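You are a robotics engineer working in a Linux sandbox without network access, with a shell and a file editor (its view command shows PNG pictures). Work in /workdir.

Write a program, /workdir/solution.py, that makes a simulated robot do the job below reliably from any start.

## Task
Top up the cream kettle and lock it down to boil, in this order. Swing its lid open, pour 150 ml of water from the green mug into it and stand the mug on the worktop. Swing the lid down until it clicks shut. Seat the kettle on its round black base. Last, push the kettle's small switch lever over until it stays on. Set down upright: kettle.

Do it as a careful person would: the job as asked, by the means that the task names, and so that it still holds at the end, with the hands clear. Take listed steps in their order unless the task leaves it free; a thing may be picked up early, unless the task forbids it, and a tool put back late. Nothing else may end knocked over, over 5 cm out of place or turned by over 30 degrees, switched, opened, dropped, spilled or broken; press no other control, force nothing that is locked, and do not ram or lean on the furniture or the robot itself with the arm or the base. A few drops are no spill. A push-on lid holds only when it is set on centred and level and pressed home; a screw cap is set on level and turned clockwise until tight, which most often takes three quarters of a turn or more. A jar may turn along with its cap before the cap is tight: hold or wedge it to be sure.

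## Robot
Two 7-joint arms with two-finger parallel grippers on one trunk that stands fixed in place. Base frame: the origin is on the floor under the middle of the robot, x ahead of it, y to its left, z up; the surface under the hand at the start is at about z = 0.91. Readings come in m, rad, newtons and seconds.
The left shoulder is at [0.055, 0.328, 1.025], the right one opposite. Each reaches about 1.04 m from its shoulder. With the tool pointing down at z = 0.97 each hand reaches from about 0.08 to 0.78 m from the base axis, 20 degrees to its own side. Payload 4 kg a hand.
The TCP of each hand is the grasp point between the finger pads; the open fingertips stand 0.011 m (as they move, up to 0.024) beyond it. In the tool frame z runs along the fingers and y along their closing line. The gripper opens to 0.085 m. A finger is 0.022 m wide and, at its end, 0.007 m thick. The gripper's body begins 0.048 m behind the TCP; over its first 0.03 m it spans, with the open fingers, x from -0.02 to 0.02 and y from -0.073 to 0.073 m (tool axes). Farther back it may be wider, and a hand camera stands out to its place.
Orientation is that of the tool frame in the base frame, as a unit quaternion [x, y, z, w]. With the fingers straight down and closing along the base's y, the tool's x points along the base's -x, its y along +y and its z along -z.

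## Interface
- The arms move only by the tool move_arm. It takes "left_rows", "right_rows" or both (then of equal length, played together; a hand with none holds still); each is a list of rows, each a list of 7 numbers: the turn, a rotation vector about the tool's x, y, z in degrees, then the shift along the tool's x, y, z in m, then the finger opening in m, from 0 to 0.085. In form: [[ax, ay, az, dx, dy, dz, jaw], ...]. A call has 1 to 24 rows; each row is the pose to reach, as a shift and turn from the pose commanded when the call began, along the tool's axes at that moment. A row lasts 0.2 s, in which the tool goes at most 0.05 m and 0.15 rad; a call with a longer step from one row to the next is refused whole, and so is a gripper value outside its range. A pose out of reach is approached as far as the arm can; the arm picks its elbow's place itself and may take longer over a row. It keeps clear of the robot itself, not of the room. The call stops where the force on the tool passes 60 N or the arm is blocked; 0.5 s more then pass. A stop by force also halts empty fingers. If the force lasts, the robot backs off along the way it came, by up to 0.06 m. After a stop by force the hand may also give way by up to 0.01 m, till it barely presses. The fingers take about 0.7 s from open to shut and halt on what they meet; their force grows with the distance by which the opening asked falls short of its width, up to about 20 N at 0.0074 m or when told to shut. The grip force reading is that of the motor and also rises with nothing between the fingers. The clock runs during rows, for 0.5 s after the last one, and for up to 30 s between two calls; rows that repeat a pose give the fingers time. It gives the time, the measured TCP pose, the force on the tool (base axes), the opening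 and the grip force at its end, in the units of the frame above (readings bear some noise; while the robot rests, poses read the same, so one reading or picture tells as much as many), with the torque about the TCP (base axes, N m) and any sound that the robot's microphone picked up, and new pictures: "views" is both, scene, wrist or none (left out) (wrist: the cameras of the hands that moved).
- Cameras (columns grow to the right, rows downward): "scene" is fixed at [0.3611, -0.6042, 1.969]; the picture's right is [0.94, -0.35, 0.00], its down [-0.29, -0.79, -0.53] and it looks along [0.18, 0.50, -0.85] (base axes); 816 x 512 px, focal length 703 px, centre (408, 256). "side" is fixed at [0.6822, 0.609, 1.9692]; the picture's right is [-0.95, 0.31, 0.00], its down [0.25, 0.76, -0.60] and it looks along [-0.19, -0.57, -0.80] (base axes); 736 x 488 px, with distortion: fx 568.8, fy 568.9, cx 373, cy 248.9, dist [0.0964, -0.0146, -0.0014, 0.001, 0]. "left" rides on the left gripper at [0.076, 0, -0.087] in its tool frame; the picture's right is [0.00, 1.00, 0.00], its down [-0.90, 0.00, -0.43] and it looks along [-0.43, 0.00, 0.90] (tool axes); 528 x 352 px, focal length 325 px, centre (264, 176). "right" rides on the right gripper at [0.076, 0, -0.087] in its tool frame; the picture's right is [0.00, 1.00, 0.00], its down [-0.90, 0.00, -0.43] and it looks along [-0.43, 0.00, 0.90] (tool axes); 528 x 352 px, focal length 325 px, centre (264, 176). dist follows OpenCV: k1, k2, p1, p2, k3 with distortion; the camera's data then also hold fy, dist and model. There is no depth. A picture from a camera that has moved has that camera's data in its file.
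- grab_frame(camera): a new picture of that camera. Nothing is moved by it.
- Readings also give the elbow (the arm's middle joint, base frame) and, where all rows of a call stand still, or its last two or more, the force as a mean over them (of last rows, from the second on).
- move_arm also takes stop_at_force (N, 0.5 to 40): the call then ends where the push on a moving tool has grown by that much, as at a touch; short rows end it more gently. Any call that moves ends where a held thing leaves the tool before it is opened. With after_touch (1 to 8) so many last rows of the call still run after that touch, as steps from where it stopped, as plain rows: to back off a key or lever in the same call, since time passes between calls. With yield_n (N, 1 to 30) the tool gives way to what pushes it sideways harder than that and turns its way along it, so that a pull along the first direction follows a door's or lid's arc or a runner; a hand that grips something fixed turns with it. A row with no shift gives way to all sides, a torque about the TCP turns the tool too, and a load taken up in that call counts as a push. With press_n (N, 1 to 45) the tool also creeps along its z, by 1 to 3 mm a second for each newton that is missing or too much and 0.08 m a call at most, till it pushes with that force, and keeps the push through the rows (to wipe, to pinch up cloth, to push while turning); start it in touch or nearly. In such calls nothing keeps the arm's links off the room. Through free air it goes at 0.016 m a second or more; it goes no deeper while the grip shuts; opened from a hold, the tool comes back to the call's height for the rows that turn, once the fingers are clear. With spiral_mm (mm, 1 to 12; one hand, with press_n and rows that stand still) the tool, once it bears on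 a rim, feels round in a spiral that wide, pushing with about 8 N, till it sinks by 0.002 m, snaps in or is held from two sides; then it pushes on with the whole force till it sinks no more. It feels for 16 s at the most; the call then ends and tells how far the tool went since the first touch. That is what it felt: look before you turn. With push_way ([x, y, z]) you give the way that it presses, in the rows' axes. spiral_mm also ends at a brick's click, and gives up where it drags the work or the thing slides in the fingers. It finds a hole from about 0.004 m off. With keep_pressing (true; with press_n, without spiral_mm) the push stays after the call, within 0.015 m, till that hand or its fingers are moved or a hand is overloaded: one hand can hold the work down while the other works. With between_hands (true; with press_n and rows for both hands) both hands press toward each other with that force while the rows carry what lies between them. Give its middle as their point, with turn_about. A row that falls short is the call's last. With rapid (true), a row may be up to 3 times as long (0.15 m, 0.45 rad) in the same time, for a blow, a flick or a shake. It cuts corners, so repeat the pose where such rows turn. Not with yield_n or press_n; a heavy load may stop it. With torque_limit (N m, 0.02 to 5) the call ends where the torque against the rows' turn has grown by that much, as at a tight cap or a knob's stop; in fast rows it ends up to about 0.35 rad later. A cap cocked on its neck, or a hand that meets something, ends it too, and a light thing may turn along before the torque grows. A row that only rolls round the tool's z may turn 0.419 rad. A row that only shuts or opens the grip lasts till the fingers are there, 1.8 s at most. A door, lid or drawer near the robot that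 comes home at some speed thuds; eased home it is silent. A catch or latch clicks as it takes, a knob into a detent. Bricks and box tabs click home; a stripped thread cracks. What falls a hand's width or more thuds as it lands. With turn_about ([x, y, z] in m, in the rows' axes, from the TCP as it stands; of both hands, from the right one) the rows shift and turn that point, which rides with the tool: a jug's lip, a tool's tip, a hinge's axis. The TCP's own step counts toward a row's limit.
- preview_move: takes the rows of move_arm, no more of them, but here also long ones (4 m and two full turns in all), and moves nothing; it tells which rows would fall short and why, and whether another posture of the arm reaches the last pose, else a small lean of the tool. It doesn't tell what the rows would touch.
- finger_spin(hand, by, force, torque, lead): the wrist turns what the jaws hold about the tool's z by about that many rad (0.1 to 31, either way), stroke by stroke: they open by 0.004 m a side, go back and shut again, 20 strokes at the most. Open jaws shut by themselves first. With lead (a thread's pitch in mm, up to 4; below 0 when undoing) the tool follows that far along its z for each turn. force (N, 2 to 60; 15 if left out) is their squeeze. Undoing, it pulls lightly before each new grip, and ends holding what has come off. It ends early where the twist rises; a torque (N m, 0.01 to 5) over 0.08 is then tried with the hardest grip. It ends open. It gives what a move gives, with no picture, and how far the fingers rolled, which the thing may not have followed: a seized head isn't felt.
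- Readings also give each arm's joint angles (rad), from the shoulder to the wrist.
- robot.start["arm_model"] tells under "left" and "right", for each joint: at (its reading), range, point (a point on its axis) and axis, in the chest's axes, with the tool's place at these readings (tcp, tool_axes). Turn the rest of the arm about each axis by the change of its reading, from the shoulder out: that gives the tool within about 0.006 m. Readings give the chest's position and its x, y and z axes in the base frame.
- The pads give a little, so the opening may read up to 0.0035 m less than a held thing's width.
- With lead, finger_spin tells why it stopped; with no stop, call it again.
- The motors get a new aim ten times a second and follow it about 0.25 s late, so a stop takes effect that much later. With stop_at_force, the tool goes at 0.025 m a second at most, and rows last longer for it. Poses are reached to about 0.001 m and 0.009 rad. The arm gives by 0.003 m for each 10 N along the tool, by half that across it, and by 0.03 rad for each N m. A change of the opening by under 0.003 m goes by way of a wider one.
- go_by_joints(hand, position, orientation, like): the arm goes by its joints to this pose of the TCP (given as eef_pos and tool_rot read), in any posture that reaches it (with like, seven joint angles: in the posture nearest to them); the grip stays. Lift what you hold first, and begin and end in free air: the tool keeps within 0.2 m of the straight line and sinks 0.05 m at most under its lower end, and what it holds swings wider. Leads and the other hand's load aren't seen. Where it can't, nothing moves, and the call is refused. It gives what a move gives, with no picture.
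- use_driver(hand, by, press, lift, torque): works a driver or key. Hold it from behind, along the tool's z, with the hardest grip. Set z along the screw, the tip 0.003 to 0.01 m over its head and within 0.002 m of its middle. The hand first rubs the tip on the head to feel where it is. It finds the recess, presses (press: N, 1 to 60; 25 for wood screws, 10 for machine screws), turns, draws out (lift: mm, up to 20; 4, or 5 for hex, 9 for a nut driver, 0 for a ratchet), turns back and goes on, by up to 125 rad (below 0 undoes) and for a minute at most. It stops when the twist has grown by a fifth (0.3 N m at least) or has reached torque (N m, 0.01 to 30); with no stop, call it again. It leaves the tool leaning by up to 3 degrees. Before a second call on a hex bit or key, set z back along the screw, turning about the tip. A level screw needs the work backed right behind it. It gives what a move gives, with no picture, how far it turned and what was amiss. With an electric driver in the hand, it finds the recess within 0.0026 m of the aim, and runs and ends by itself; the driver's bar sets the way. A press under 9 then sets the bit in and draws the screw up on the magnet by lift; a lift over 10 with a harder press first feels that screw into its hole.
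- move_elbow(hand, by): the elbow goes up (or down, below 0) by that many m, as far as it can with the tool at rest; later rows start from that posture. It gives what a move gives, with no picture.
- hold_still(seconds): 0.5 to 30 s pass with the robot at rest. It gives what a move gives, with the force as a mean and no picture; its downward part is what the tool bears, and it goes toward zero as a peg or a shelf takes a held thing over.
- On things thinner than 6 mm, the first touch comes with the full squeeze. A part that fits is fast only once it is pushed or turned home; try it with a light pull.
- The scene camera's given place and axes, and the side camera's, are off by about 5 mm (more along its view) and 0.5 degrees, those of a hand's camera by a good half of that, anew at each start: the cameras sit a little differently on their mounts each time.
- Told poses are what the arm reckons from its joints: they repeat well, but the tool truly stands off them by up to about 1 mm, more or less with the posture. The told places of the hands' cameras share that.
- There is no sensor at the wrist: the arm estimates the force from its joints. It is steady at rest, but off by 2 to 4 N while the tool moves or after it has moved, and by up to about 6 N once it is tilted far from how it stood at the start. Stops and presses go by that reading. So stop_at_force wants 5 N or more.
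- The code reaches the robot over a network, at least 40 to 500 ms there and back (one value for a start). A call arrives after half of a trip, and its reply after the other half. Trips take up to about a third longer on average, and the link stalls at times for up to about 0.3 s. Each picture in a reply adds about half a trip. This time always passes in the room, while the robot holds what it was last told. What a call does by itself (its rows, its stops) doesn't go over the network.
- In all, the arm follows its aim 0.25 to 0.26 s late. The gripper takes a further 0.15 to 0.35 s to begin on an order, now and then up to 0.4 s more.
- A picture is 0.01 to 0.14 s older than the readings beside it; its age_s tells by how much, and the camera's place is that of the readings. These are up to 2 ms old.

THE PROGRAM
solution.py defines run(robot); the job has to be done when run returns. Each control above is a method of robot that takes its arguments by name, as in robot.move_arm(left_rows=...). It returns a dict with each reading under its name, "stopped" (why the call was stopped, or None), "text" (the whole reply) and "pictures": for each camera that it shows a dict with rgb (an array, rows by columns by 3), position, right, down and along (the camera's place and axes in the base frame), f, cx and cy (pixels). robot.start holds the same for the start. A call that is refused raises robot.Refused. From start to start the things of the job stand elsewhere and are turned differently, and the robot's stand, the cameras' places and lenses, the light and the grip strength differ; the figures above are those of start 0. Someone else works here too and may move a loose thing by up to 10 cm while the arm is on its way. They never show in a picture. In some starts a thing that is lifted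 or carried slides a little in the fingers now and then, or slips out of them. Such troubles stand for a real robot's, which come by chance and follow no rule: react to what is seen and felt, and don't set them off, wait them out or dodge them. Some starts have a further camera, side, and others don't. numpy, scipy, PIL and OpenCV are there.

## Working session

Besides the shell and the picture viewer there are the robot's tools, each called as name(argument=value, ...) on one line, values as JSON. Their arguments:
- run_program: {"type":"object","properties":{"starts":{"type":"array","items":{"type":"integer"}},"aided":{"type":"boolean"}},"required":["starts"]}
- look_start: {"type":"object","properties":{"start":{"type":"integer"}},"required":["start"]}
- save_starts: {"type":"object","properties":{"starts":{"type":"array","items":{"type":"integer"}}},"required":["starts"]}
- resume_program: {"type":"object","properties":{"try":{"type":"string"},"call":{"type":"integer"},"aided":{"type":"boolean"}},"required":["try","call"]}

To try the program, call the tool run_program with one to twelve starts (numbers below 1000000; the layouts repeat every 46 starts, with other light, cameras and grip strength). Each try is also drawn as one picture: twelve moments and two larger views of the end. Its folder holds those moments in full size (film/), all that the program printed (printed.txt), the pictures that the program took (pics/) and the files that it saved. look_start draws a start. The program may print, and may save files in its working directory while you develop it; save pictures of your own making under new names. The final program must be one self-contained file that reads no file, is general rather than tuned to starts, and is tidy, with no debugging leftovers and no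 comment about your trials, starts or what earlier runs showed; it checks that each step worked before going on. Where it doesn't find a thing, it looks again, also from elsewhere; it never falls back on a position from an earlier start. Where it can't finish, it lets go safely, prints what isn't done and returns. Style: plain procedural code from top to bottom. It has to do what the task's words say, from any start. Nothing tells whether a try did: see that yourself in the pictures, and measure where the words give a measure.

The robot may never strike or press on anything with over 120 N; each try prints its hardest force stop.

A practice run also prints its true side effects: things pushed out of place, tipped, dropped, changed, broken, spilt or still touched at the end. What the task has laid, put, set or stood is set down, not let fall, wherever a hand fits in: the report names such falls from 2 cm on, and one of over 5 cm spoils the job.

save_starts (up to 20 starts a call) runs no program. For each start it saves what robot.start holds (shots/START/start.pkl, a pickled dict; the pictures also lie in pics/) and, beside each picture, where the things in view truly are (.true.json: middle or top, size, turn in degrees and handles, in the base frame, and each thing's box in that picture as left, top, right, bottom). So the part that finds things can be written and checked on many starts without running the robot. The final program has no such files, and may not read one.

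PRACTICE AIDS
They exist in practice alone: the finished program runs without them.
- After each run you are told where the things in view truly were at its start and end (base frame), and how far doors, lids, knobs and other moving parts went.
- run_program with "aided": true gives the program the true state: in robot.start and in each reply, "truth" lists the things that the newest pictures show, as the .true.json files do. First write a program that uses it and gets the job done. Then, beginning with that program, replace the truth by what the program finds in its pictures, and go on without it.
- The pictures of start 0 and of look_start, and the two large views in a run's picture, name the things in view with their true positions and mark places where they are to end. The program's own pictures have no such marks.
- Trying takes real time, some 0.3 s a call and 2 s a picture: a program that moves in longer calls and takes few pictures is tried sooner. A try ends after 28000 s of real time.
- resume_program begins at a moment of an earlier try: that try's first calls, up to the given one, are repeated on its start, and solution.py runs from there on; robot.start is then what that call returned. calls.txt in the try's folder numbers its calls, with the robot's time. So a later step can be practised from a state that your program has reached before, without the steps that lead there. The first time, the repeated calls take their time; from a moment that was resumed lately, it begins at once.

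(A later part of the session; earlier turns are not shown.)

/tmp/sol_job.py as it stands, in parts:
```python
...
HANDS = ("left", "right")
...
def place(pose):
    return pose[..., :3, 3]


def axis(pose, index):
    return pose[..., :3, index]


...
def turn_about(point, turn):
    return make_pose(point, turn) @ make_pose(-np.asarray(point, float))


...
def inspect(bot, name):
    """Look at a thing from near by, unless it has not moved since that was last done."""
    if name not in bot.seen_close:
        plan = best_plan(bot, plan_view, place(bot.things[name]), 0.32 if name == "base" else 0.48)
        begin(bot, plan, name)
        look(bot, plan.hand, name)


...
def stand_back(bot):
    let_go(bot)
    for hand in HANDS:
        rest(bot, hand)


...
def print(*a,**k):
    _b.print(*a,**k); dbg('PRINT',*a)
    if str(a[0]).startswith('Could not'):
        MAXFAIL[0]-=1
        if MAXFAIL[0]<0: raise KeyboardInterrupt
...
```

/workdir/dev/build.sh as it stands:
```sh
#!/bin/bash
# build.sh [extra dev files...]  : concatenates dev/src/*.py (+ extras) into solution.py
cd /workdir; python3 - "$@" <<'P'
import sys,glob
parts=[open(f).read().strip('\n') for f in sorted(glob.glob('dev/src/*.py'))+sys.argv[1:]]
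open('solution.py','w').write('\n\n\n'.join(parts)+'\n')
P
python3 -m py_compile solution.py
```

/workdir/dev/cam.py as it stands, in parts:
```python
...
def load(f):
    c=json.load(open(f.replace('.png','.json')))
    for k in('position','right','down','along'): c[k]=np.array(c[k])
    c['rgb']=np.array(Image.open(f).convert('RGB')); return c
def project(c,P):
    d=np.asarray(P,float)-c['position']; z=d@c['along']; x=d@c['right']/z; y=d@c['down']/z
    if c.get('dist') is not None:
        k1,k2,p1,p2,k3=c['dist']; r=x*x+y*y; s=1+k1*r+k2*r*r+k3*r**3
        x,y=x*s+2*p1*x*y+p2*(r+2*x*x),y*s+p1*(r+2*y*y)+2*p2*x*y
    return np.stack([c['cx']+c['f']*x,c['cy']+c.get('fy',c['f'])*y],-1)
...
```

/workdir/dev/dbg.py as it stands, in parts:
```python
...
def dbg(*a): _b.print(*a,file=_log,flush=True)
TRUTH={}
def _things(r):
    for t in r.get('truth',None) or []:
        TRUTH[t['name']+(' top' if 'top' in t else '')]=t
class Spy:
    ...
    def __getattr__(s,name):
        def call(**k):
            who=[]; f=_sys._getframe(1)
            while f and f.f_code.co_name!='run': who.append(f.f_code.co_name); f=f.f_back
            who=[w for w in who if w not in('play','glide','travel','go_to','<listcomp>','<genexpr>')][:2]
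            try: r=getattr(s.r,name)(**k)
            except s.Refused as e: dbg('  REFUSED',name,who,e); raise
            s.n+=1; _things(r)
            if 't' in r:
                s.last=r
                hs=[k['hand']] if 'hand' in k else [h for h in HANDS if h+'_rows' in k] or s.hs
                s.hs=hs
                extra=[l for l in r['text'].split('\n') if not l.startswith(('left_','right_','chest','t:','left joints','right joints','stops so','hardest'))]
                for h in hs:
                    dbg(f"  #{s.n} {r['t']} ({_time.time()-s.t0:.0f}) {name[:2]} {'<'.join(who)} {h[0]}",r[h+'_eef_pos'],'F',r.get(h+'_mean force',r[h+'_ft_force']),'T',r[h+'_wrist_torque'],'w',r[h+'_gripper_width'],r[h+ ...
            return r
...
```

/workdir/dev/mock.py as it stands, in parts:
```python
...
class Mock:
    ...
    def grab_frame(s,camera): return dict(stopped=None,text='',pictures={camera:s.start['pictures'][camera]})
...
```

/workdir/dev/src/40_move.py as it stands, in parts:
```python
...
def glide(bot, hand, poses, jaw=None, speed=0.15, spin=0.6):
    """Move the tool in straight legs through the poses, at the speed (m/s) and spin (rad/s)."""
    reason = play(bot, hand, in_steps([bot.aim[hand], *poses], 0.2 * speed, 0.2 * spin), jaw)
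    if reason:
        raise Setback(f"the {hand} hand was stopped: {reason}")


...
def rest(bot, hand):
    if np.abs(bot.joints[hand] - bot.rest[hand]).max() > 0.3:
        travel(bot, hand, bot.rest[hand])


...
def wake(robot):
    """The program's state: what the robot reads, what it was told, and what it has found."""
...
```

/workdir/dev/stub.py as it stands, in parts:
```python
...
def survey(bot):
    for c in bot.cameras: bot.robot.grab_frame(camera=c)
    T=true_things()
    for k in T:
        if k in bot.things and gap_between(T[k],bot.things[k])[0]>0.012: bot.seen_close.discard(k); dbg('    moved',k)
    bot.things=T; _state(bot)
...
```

View /workdir/view/a.png

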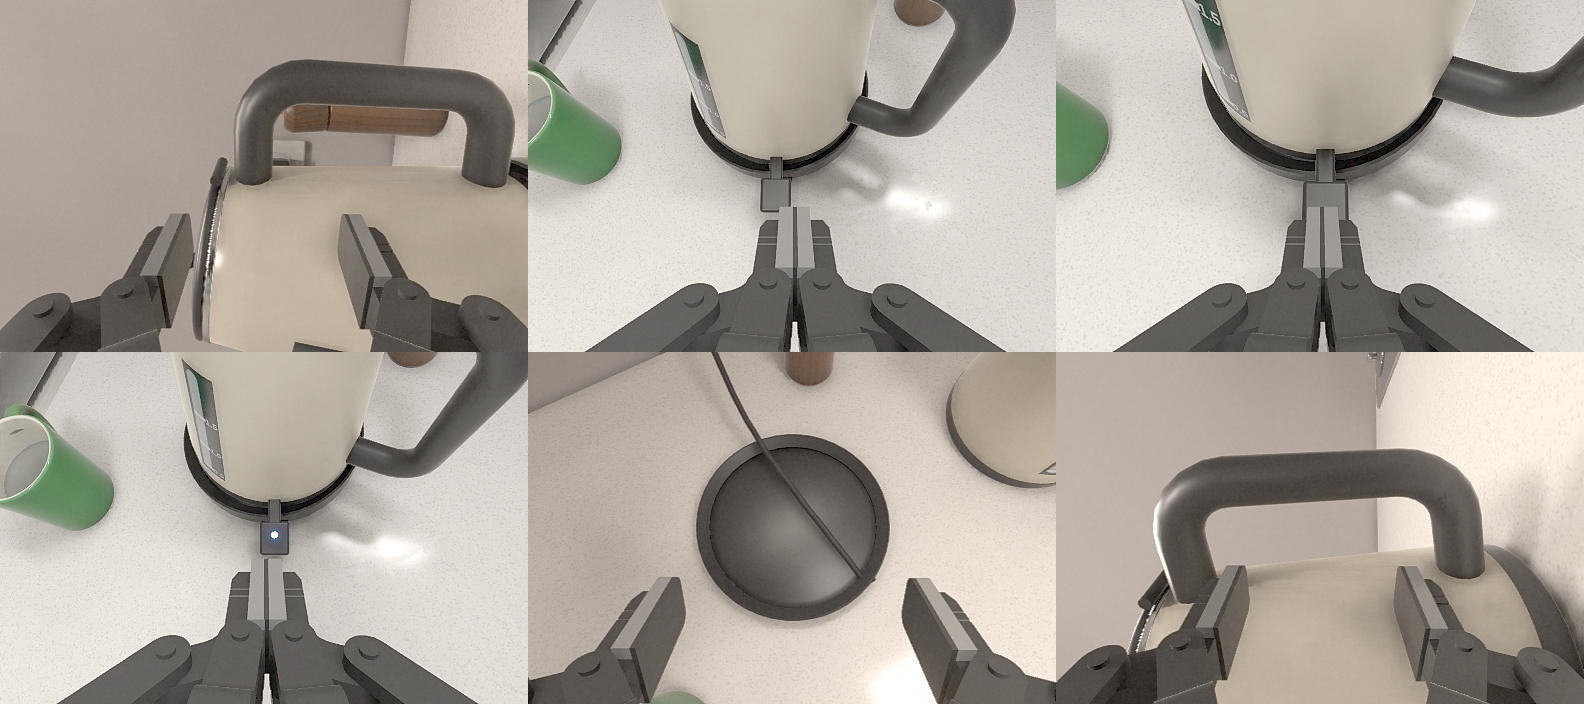

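```bash
cd /workdir; python3 - <<'P'
import cv2,numpy as np,json,os,sys
sys.path.insert(0,'dev'); import cam
tiles=[]
for s in range(36):
    best=None; top=None; loose=False
    for c in ('scene','side','left','right'):
        f=f'/workdir/shots/{s}/pics/000_{c}.true.json'
        if not os.path.exists(f): continue
        for t in json.load(open(f))['things']:
            if t['name']=='kettle base' and 'top' in t: top=t
            if t['name']=='kettle base' and 'centre' in t: loose=True
    for c in ('scene','side'):
        f=f'/workdir/shots/{s}/pics/000_{c}.png'
        if not os.path.exists(f): continue
        C=cam.load(f); uv=cam.project(C,top['top']); d=np.array(top['top'])-C['position']; r=C['f']*0.17/np.linalg.norm(d)
        M=np.array([[95/r,0,95-uv[0]*95/r],[0,95/r,95-uv[1]*95/r]])
        t=cv2.warpAffine(C['rgb'][...,::-1].copy(),M,(190,190),flags=cv2.INTER_CUBIC)
        sc=(t[70:120,60:130].max(-1)<70).mean()*r
        if best is None or sc>best[0]: best=(sc,t)
    t=(255*(best[1]/255.)**0.5).astype(np.uint8)
    cv2.putText(t,f"{s} y{top['yaw']:.0f} {'L' if loose else ''}",(2,14),0,0.5,(0,0,255),1); tiles.append(t)
cv2.imwrite('/workdir/view/a.png',np.vstack([np.hstack(tiles[i:i+9]) for i in range(0,36,9)]))
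P
```

```text
(no output)
```

View /workdir/view/a.png

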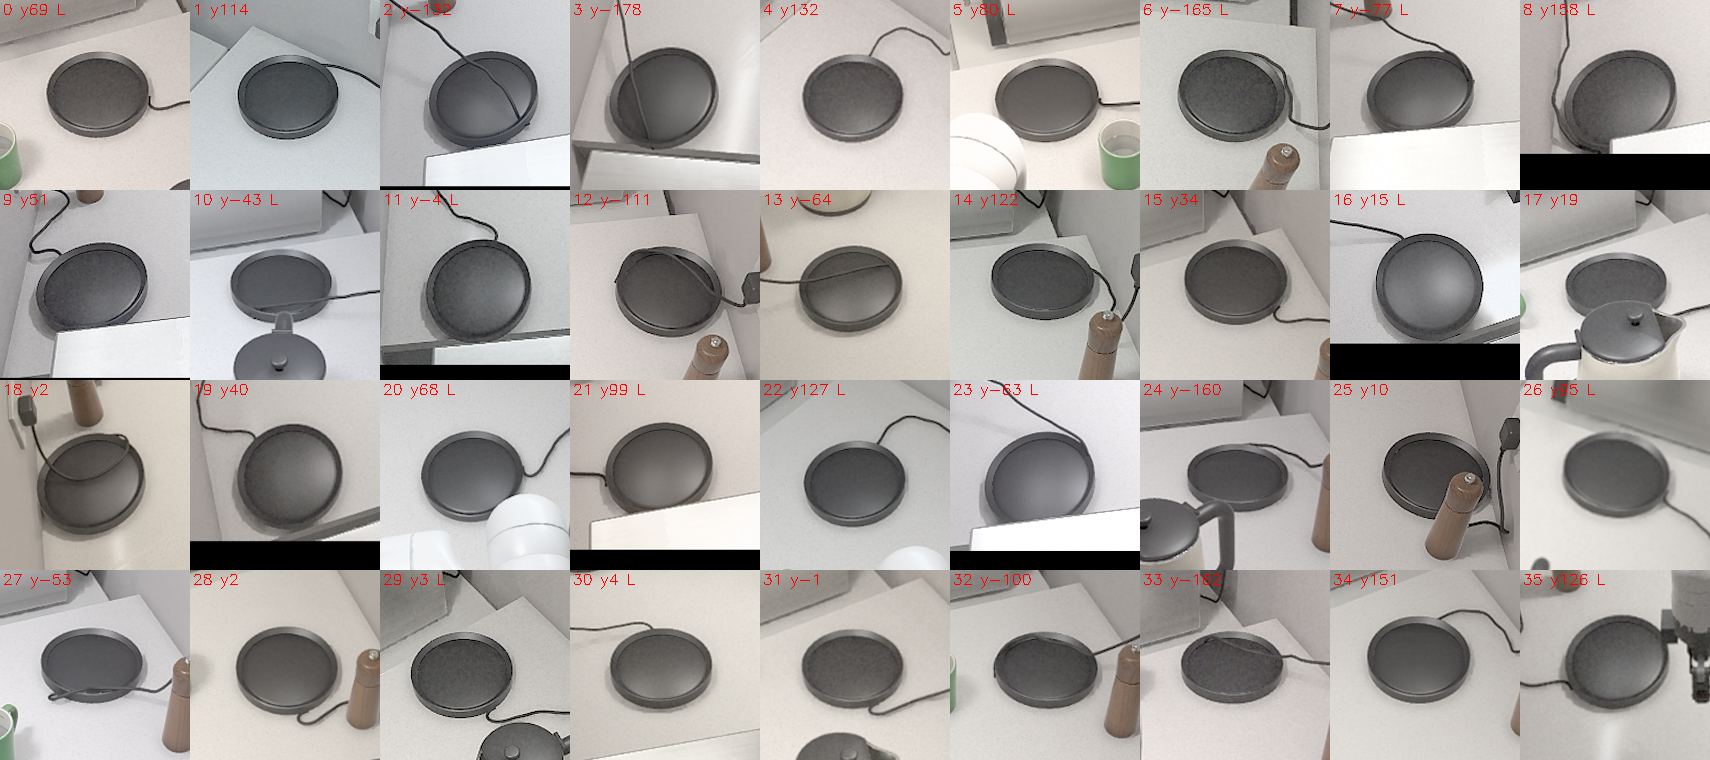

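```bash
cd /workdir; python3 - <<'P'
import cv2,numpy as np
fs=['05_346s','07_366s','11_411s']
out=[]
for f in fs:
    im=cv2.imread(f'runs/018_start13/film/{f}.png'); print(im.shape)
    h,w=im.shape[:2]; c=im[int(h*0.5):int(h*0.9),int(w*0.2):int(w*0.55)]
    c=cv2.resize(c,None,fx=560/c.shape[1],fy=560/c.shape[1],interpolation=cv2.INTER_CUBIC)
    out.append((255*(c/255.)**0.5).astype(np.uint8))
cv2.imwrite('view/a.png',np.hstack(out))
P
cat /tmp/j0.txt | paste - - | cut -c1-150
```

```text
(400, 640, 3)
(400, 640, 3)
(400, 640, 3)
13 Done, with 150 ml poured.	   sim 212 cpu 25
0 Done, with 150 ml poured.	   sim 204 cpu 44
1 Done, with 150 ml poured.	   sim 207 cpu 37
2 Done, with 150 ml poured.	   sim 209 cpu 26
3 Done, with 150 ml poured.	   sim 204 cpu 22
4 Done, with 150 ml poured.	   sim 231 cpu 50
5 Done, with 150 ml poured.	   sim 171 cpu 9
6 Done, with 150 ml poured.	   sim 213 cpu 31
7 Done, with 150 ml poured.	   sim 191 cpu 17
8 Done, with 150 ml poured.	   sim 227 cpu 40
9 Done, with 150 ml poured.	   sim 198 cpu 33
10 Done, with 150 ml poured.	   sim 214 cpu 28
11 Done, with 150 ml poured.	   sim 233 cpu 40
12 Done, with 150 ml poured.	   sim 184 cpu 24
13 Done, with 150 ml poured.	   sim 212 cpu 25
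14 Done, with 150 ml poured.	   sim 202 cpu 38
15 Done, with 150 ml poured.	   sim 240 cpu 55
16 Done, with 150 ml poured.	   sim 207 cpu 48
17 Done, with 150 ml poured.	   sim 206 cpu 25
18 Done, with 150 ml poured.	   sim 237 cpu 65
19 Done, with 150 ml poured.	   sim 227 cpu 46
20 Done, with 150 ml poured.	   sim 205 cpu 35
21 Done, with 150 ml poured.	   sim 182 cpu 19
```

View /workdir/view/a.png

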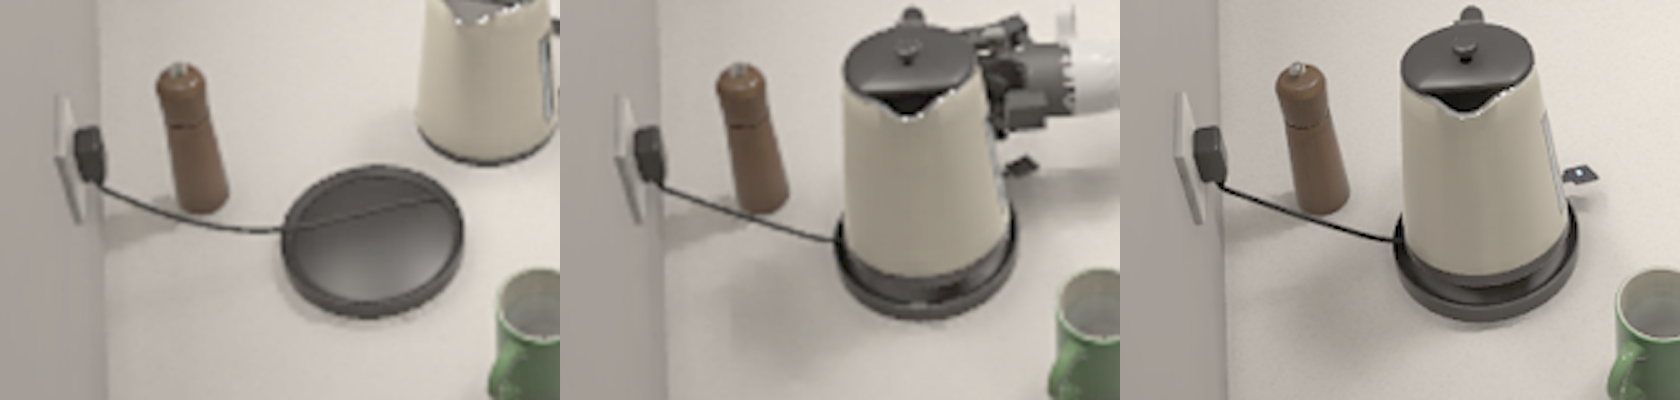

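```bash
cd /workdir; cat dev/t_plan.py | head -30; cat > dev/t_cord.py <<'P'
import json,os,numpy as np
def things(s):
    T={}
    for c in ('left','right','side','scene'):
        f=f'/workdir/shots/{s}/pics/000_{c}.true.json'
        if os.path.exists(f):
            for t in json.load(open(f))['things']: T[t['name']+(' top' if 'top' in t else '')]=t
    return T
if __name__=='__main__':
  rows=[]
  for s in range(36):
    T=things(s); b=T['kettle base top']; C=np.array(T['microwave power dial']['centre'])-[0.36,0.527,0]+[0.228,0.3785,0] if 'microwave power dial' in T else np.array(T['left kitchen unit worktop top']['top'])-[0.31,-0.375,0]
    p=C[:2]+[0.605,-0.30]; d=p-b['top'][:2]; th=(b['yaw']-90-np.degrees(np.arctan2(d[1],d[0]))+180)%360-180
    rows.append((abs(th),s,round(th),round(np.linalg.norm(d),3),b['top'][:2],round(np.degrees(np.arctan2(d[1],d[0])))))
  for r in sorted(rows)[::-1][:22]: print(r[1:])
P
python3 dev/t_cord.py
```

```text
import sys,time; sys.path.insert(0,'/workdir/dev')
from mock import *
S=load_solution()
def bot_of(s):
    S.TRUTH.clear(); bot=S.wake(S.Spy(Mock(S,s))); bot.things=S.true_things(); bot.joints=dict(bot.rest); return bot
if __name__=='__main__':
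  for s in map(int,sys.argv[1:]):
    bot=bot_of(s); T=bot.things; out=[]
    def tm(name,f):
        t=time.time(); r=f(); out.append(f"{name} {getattr(r,'hand','-')[0]} {getattr(r,'cost',0):.1f} ({time.time()-t:.1f})"); return r
    tm('lid',lambda:S.best_plan(bot,S.plan_lid,0,S.LID_OPEN)); p=tm('pour',lambda:S.best_plan(bot,S.plan_pour))
    lv=tm('lev',lambda:S.lever_costs(bot)); tm('carry',lambda:S.best_plan(bot,S.plan_carry,lv))
    print(s,'K',S.place(T['kettle'])[:2].round(2),round(np.degrees(S.yaw_of(T['kettle']))),'M',S.place(T['mug'])[:2].round(2),round(np.degrees(S.yaw_of(T['mug']))),'B',S.place(T['base'])[:2].round(2),*out,''.join(str(min(9,int(c))) if np.isfinite(c) else '.' for c in lv.values()),flush=True)
(2, -177, np.float64(0.229), [0.772, 0.141], -45)
(32, -164, np.float64(0.17), [0.78, 0.102], -26)
(33, 163, np.float64(0.235), [0.799, 0.271], -55)
(3, 152, np.float64(0.252), [0.856, 0.246], -60)
(13, -149, np.float64(0.242), [0.642, 0.0], -5)
(6, 147, np.float64(0.183), [0.747, 0.201], -42)
(12, -144, np.float64(0.148), [0.903, 0.153], -57)
(24, 138, np.float64(0.215), [0.694, 0.08], -28)
(8, 132, np.float64(0.218), [0.739, 0.225], -64)
(7, -128, np.float64(0.232), [0.702, 0.124], -39)
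(27, -104, np.float64(0.199), [0.729, 0.155], -39)
(23, -101, np.float64(0.27), [0.717, 0.192], -52)
(10, -96, np.float64(0.299), [0.695, 0.26], -37)
(34, 93, np.float64(0.215), [0.751, 0.093], -32)
(14, 92, np.float64(0.204), [0.782, 0.206], -60)
(1, 78, np.float64(0.173), [0.78, 0.168], -54)
(30, -74, np.float64(0.29), [0.549, 0.087], -12)
(28, -73, np.float64(0.176), [0.713, 0.075], -15)
(4, 63, np.float64(0.222), [0.826, 0.058], -21)
(35, 62, np.float64(0.217), [0.638, 0.074], -26)
(31, -60, np.float64(0.276), [0.796, 0.12], -31)
(22, 55, np.float64(0.252), [0.694, 0.108], -18)
```

```bash
cd /workdir; python3 - <<'P'
s=open('dev/dbg.py').read()
s=s.replace("""            s.n+=1; _things(r)
""","""            s.n+=1; _things(r)
            if name=='grab_frame':
                _pickle.dump(dict(cam=k['camera'],pic=dict(r['pictures'][k['camera']]),last={a:b for a,b in s.last.items() if a not in('pictures','truth')},truth=dict(TRUTH),fresh=[t['name'] for t in r.get('truth',None) or []],who=who),open(f"g{s.n:03d}_{k['camera']}.pkl",'wb'))
""")
open('dev/dbg.py','w').write(s)
P
cat > dev/e8.py <<'P'
def run(robot):
    bot=wake(Spy(robot)); stand_back(bot); survey(bot)
    for name in ('base',):
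        inspect(bot,name)
    hand=[h for h in HANDS if np.abs(bot.joints[h]-bot.rest[h]).max()>0.05][0]
    B=place(bot.things['base'])
    glide(bot,hand,[turn_about(B,axis(bot.aim[hand],0)*0.3)@bot.aim[hand]]); bot.robot.grab_frame(camera=hand)
P
dev/build.sh dev/dbg.py dev/stub.py dev/e8.py; cat /tmp/j0.txt | paste - - | tail -12| cut -c1-150
```

```text
12 Done, with 150 ml poured.	   sim 184 cpu 24
13 Done, with 150 ml poured.	   sim 212 cpu 25
14 Done, with 150 ml poured.	   sim 202 cpu 38
15 Done, with 150 ml poured.	   sim 240 cpu 55
16 Done, with 150 ml poured.	   sim 207 cpu 48
17 Done, with 150 ml poured.	   sim 206 cpu 25
18 Done, with 150 ml poured.	   sim 237 cpu 65
19 Done, with 150 ml poured.	   sim 227 cpu 46
20 Done, with 150 ml poured.	   sim 205 cpu 35
21 Done, with 150 ml poured.	   sim 182 cpu 19
22 Done, with 150 ml poured.	   sim 205 cpu 30
23 Done, with 150 ml poured.	   sim 236 cpu 28
```

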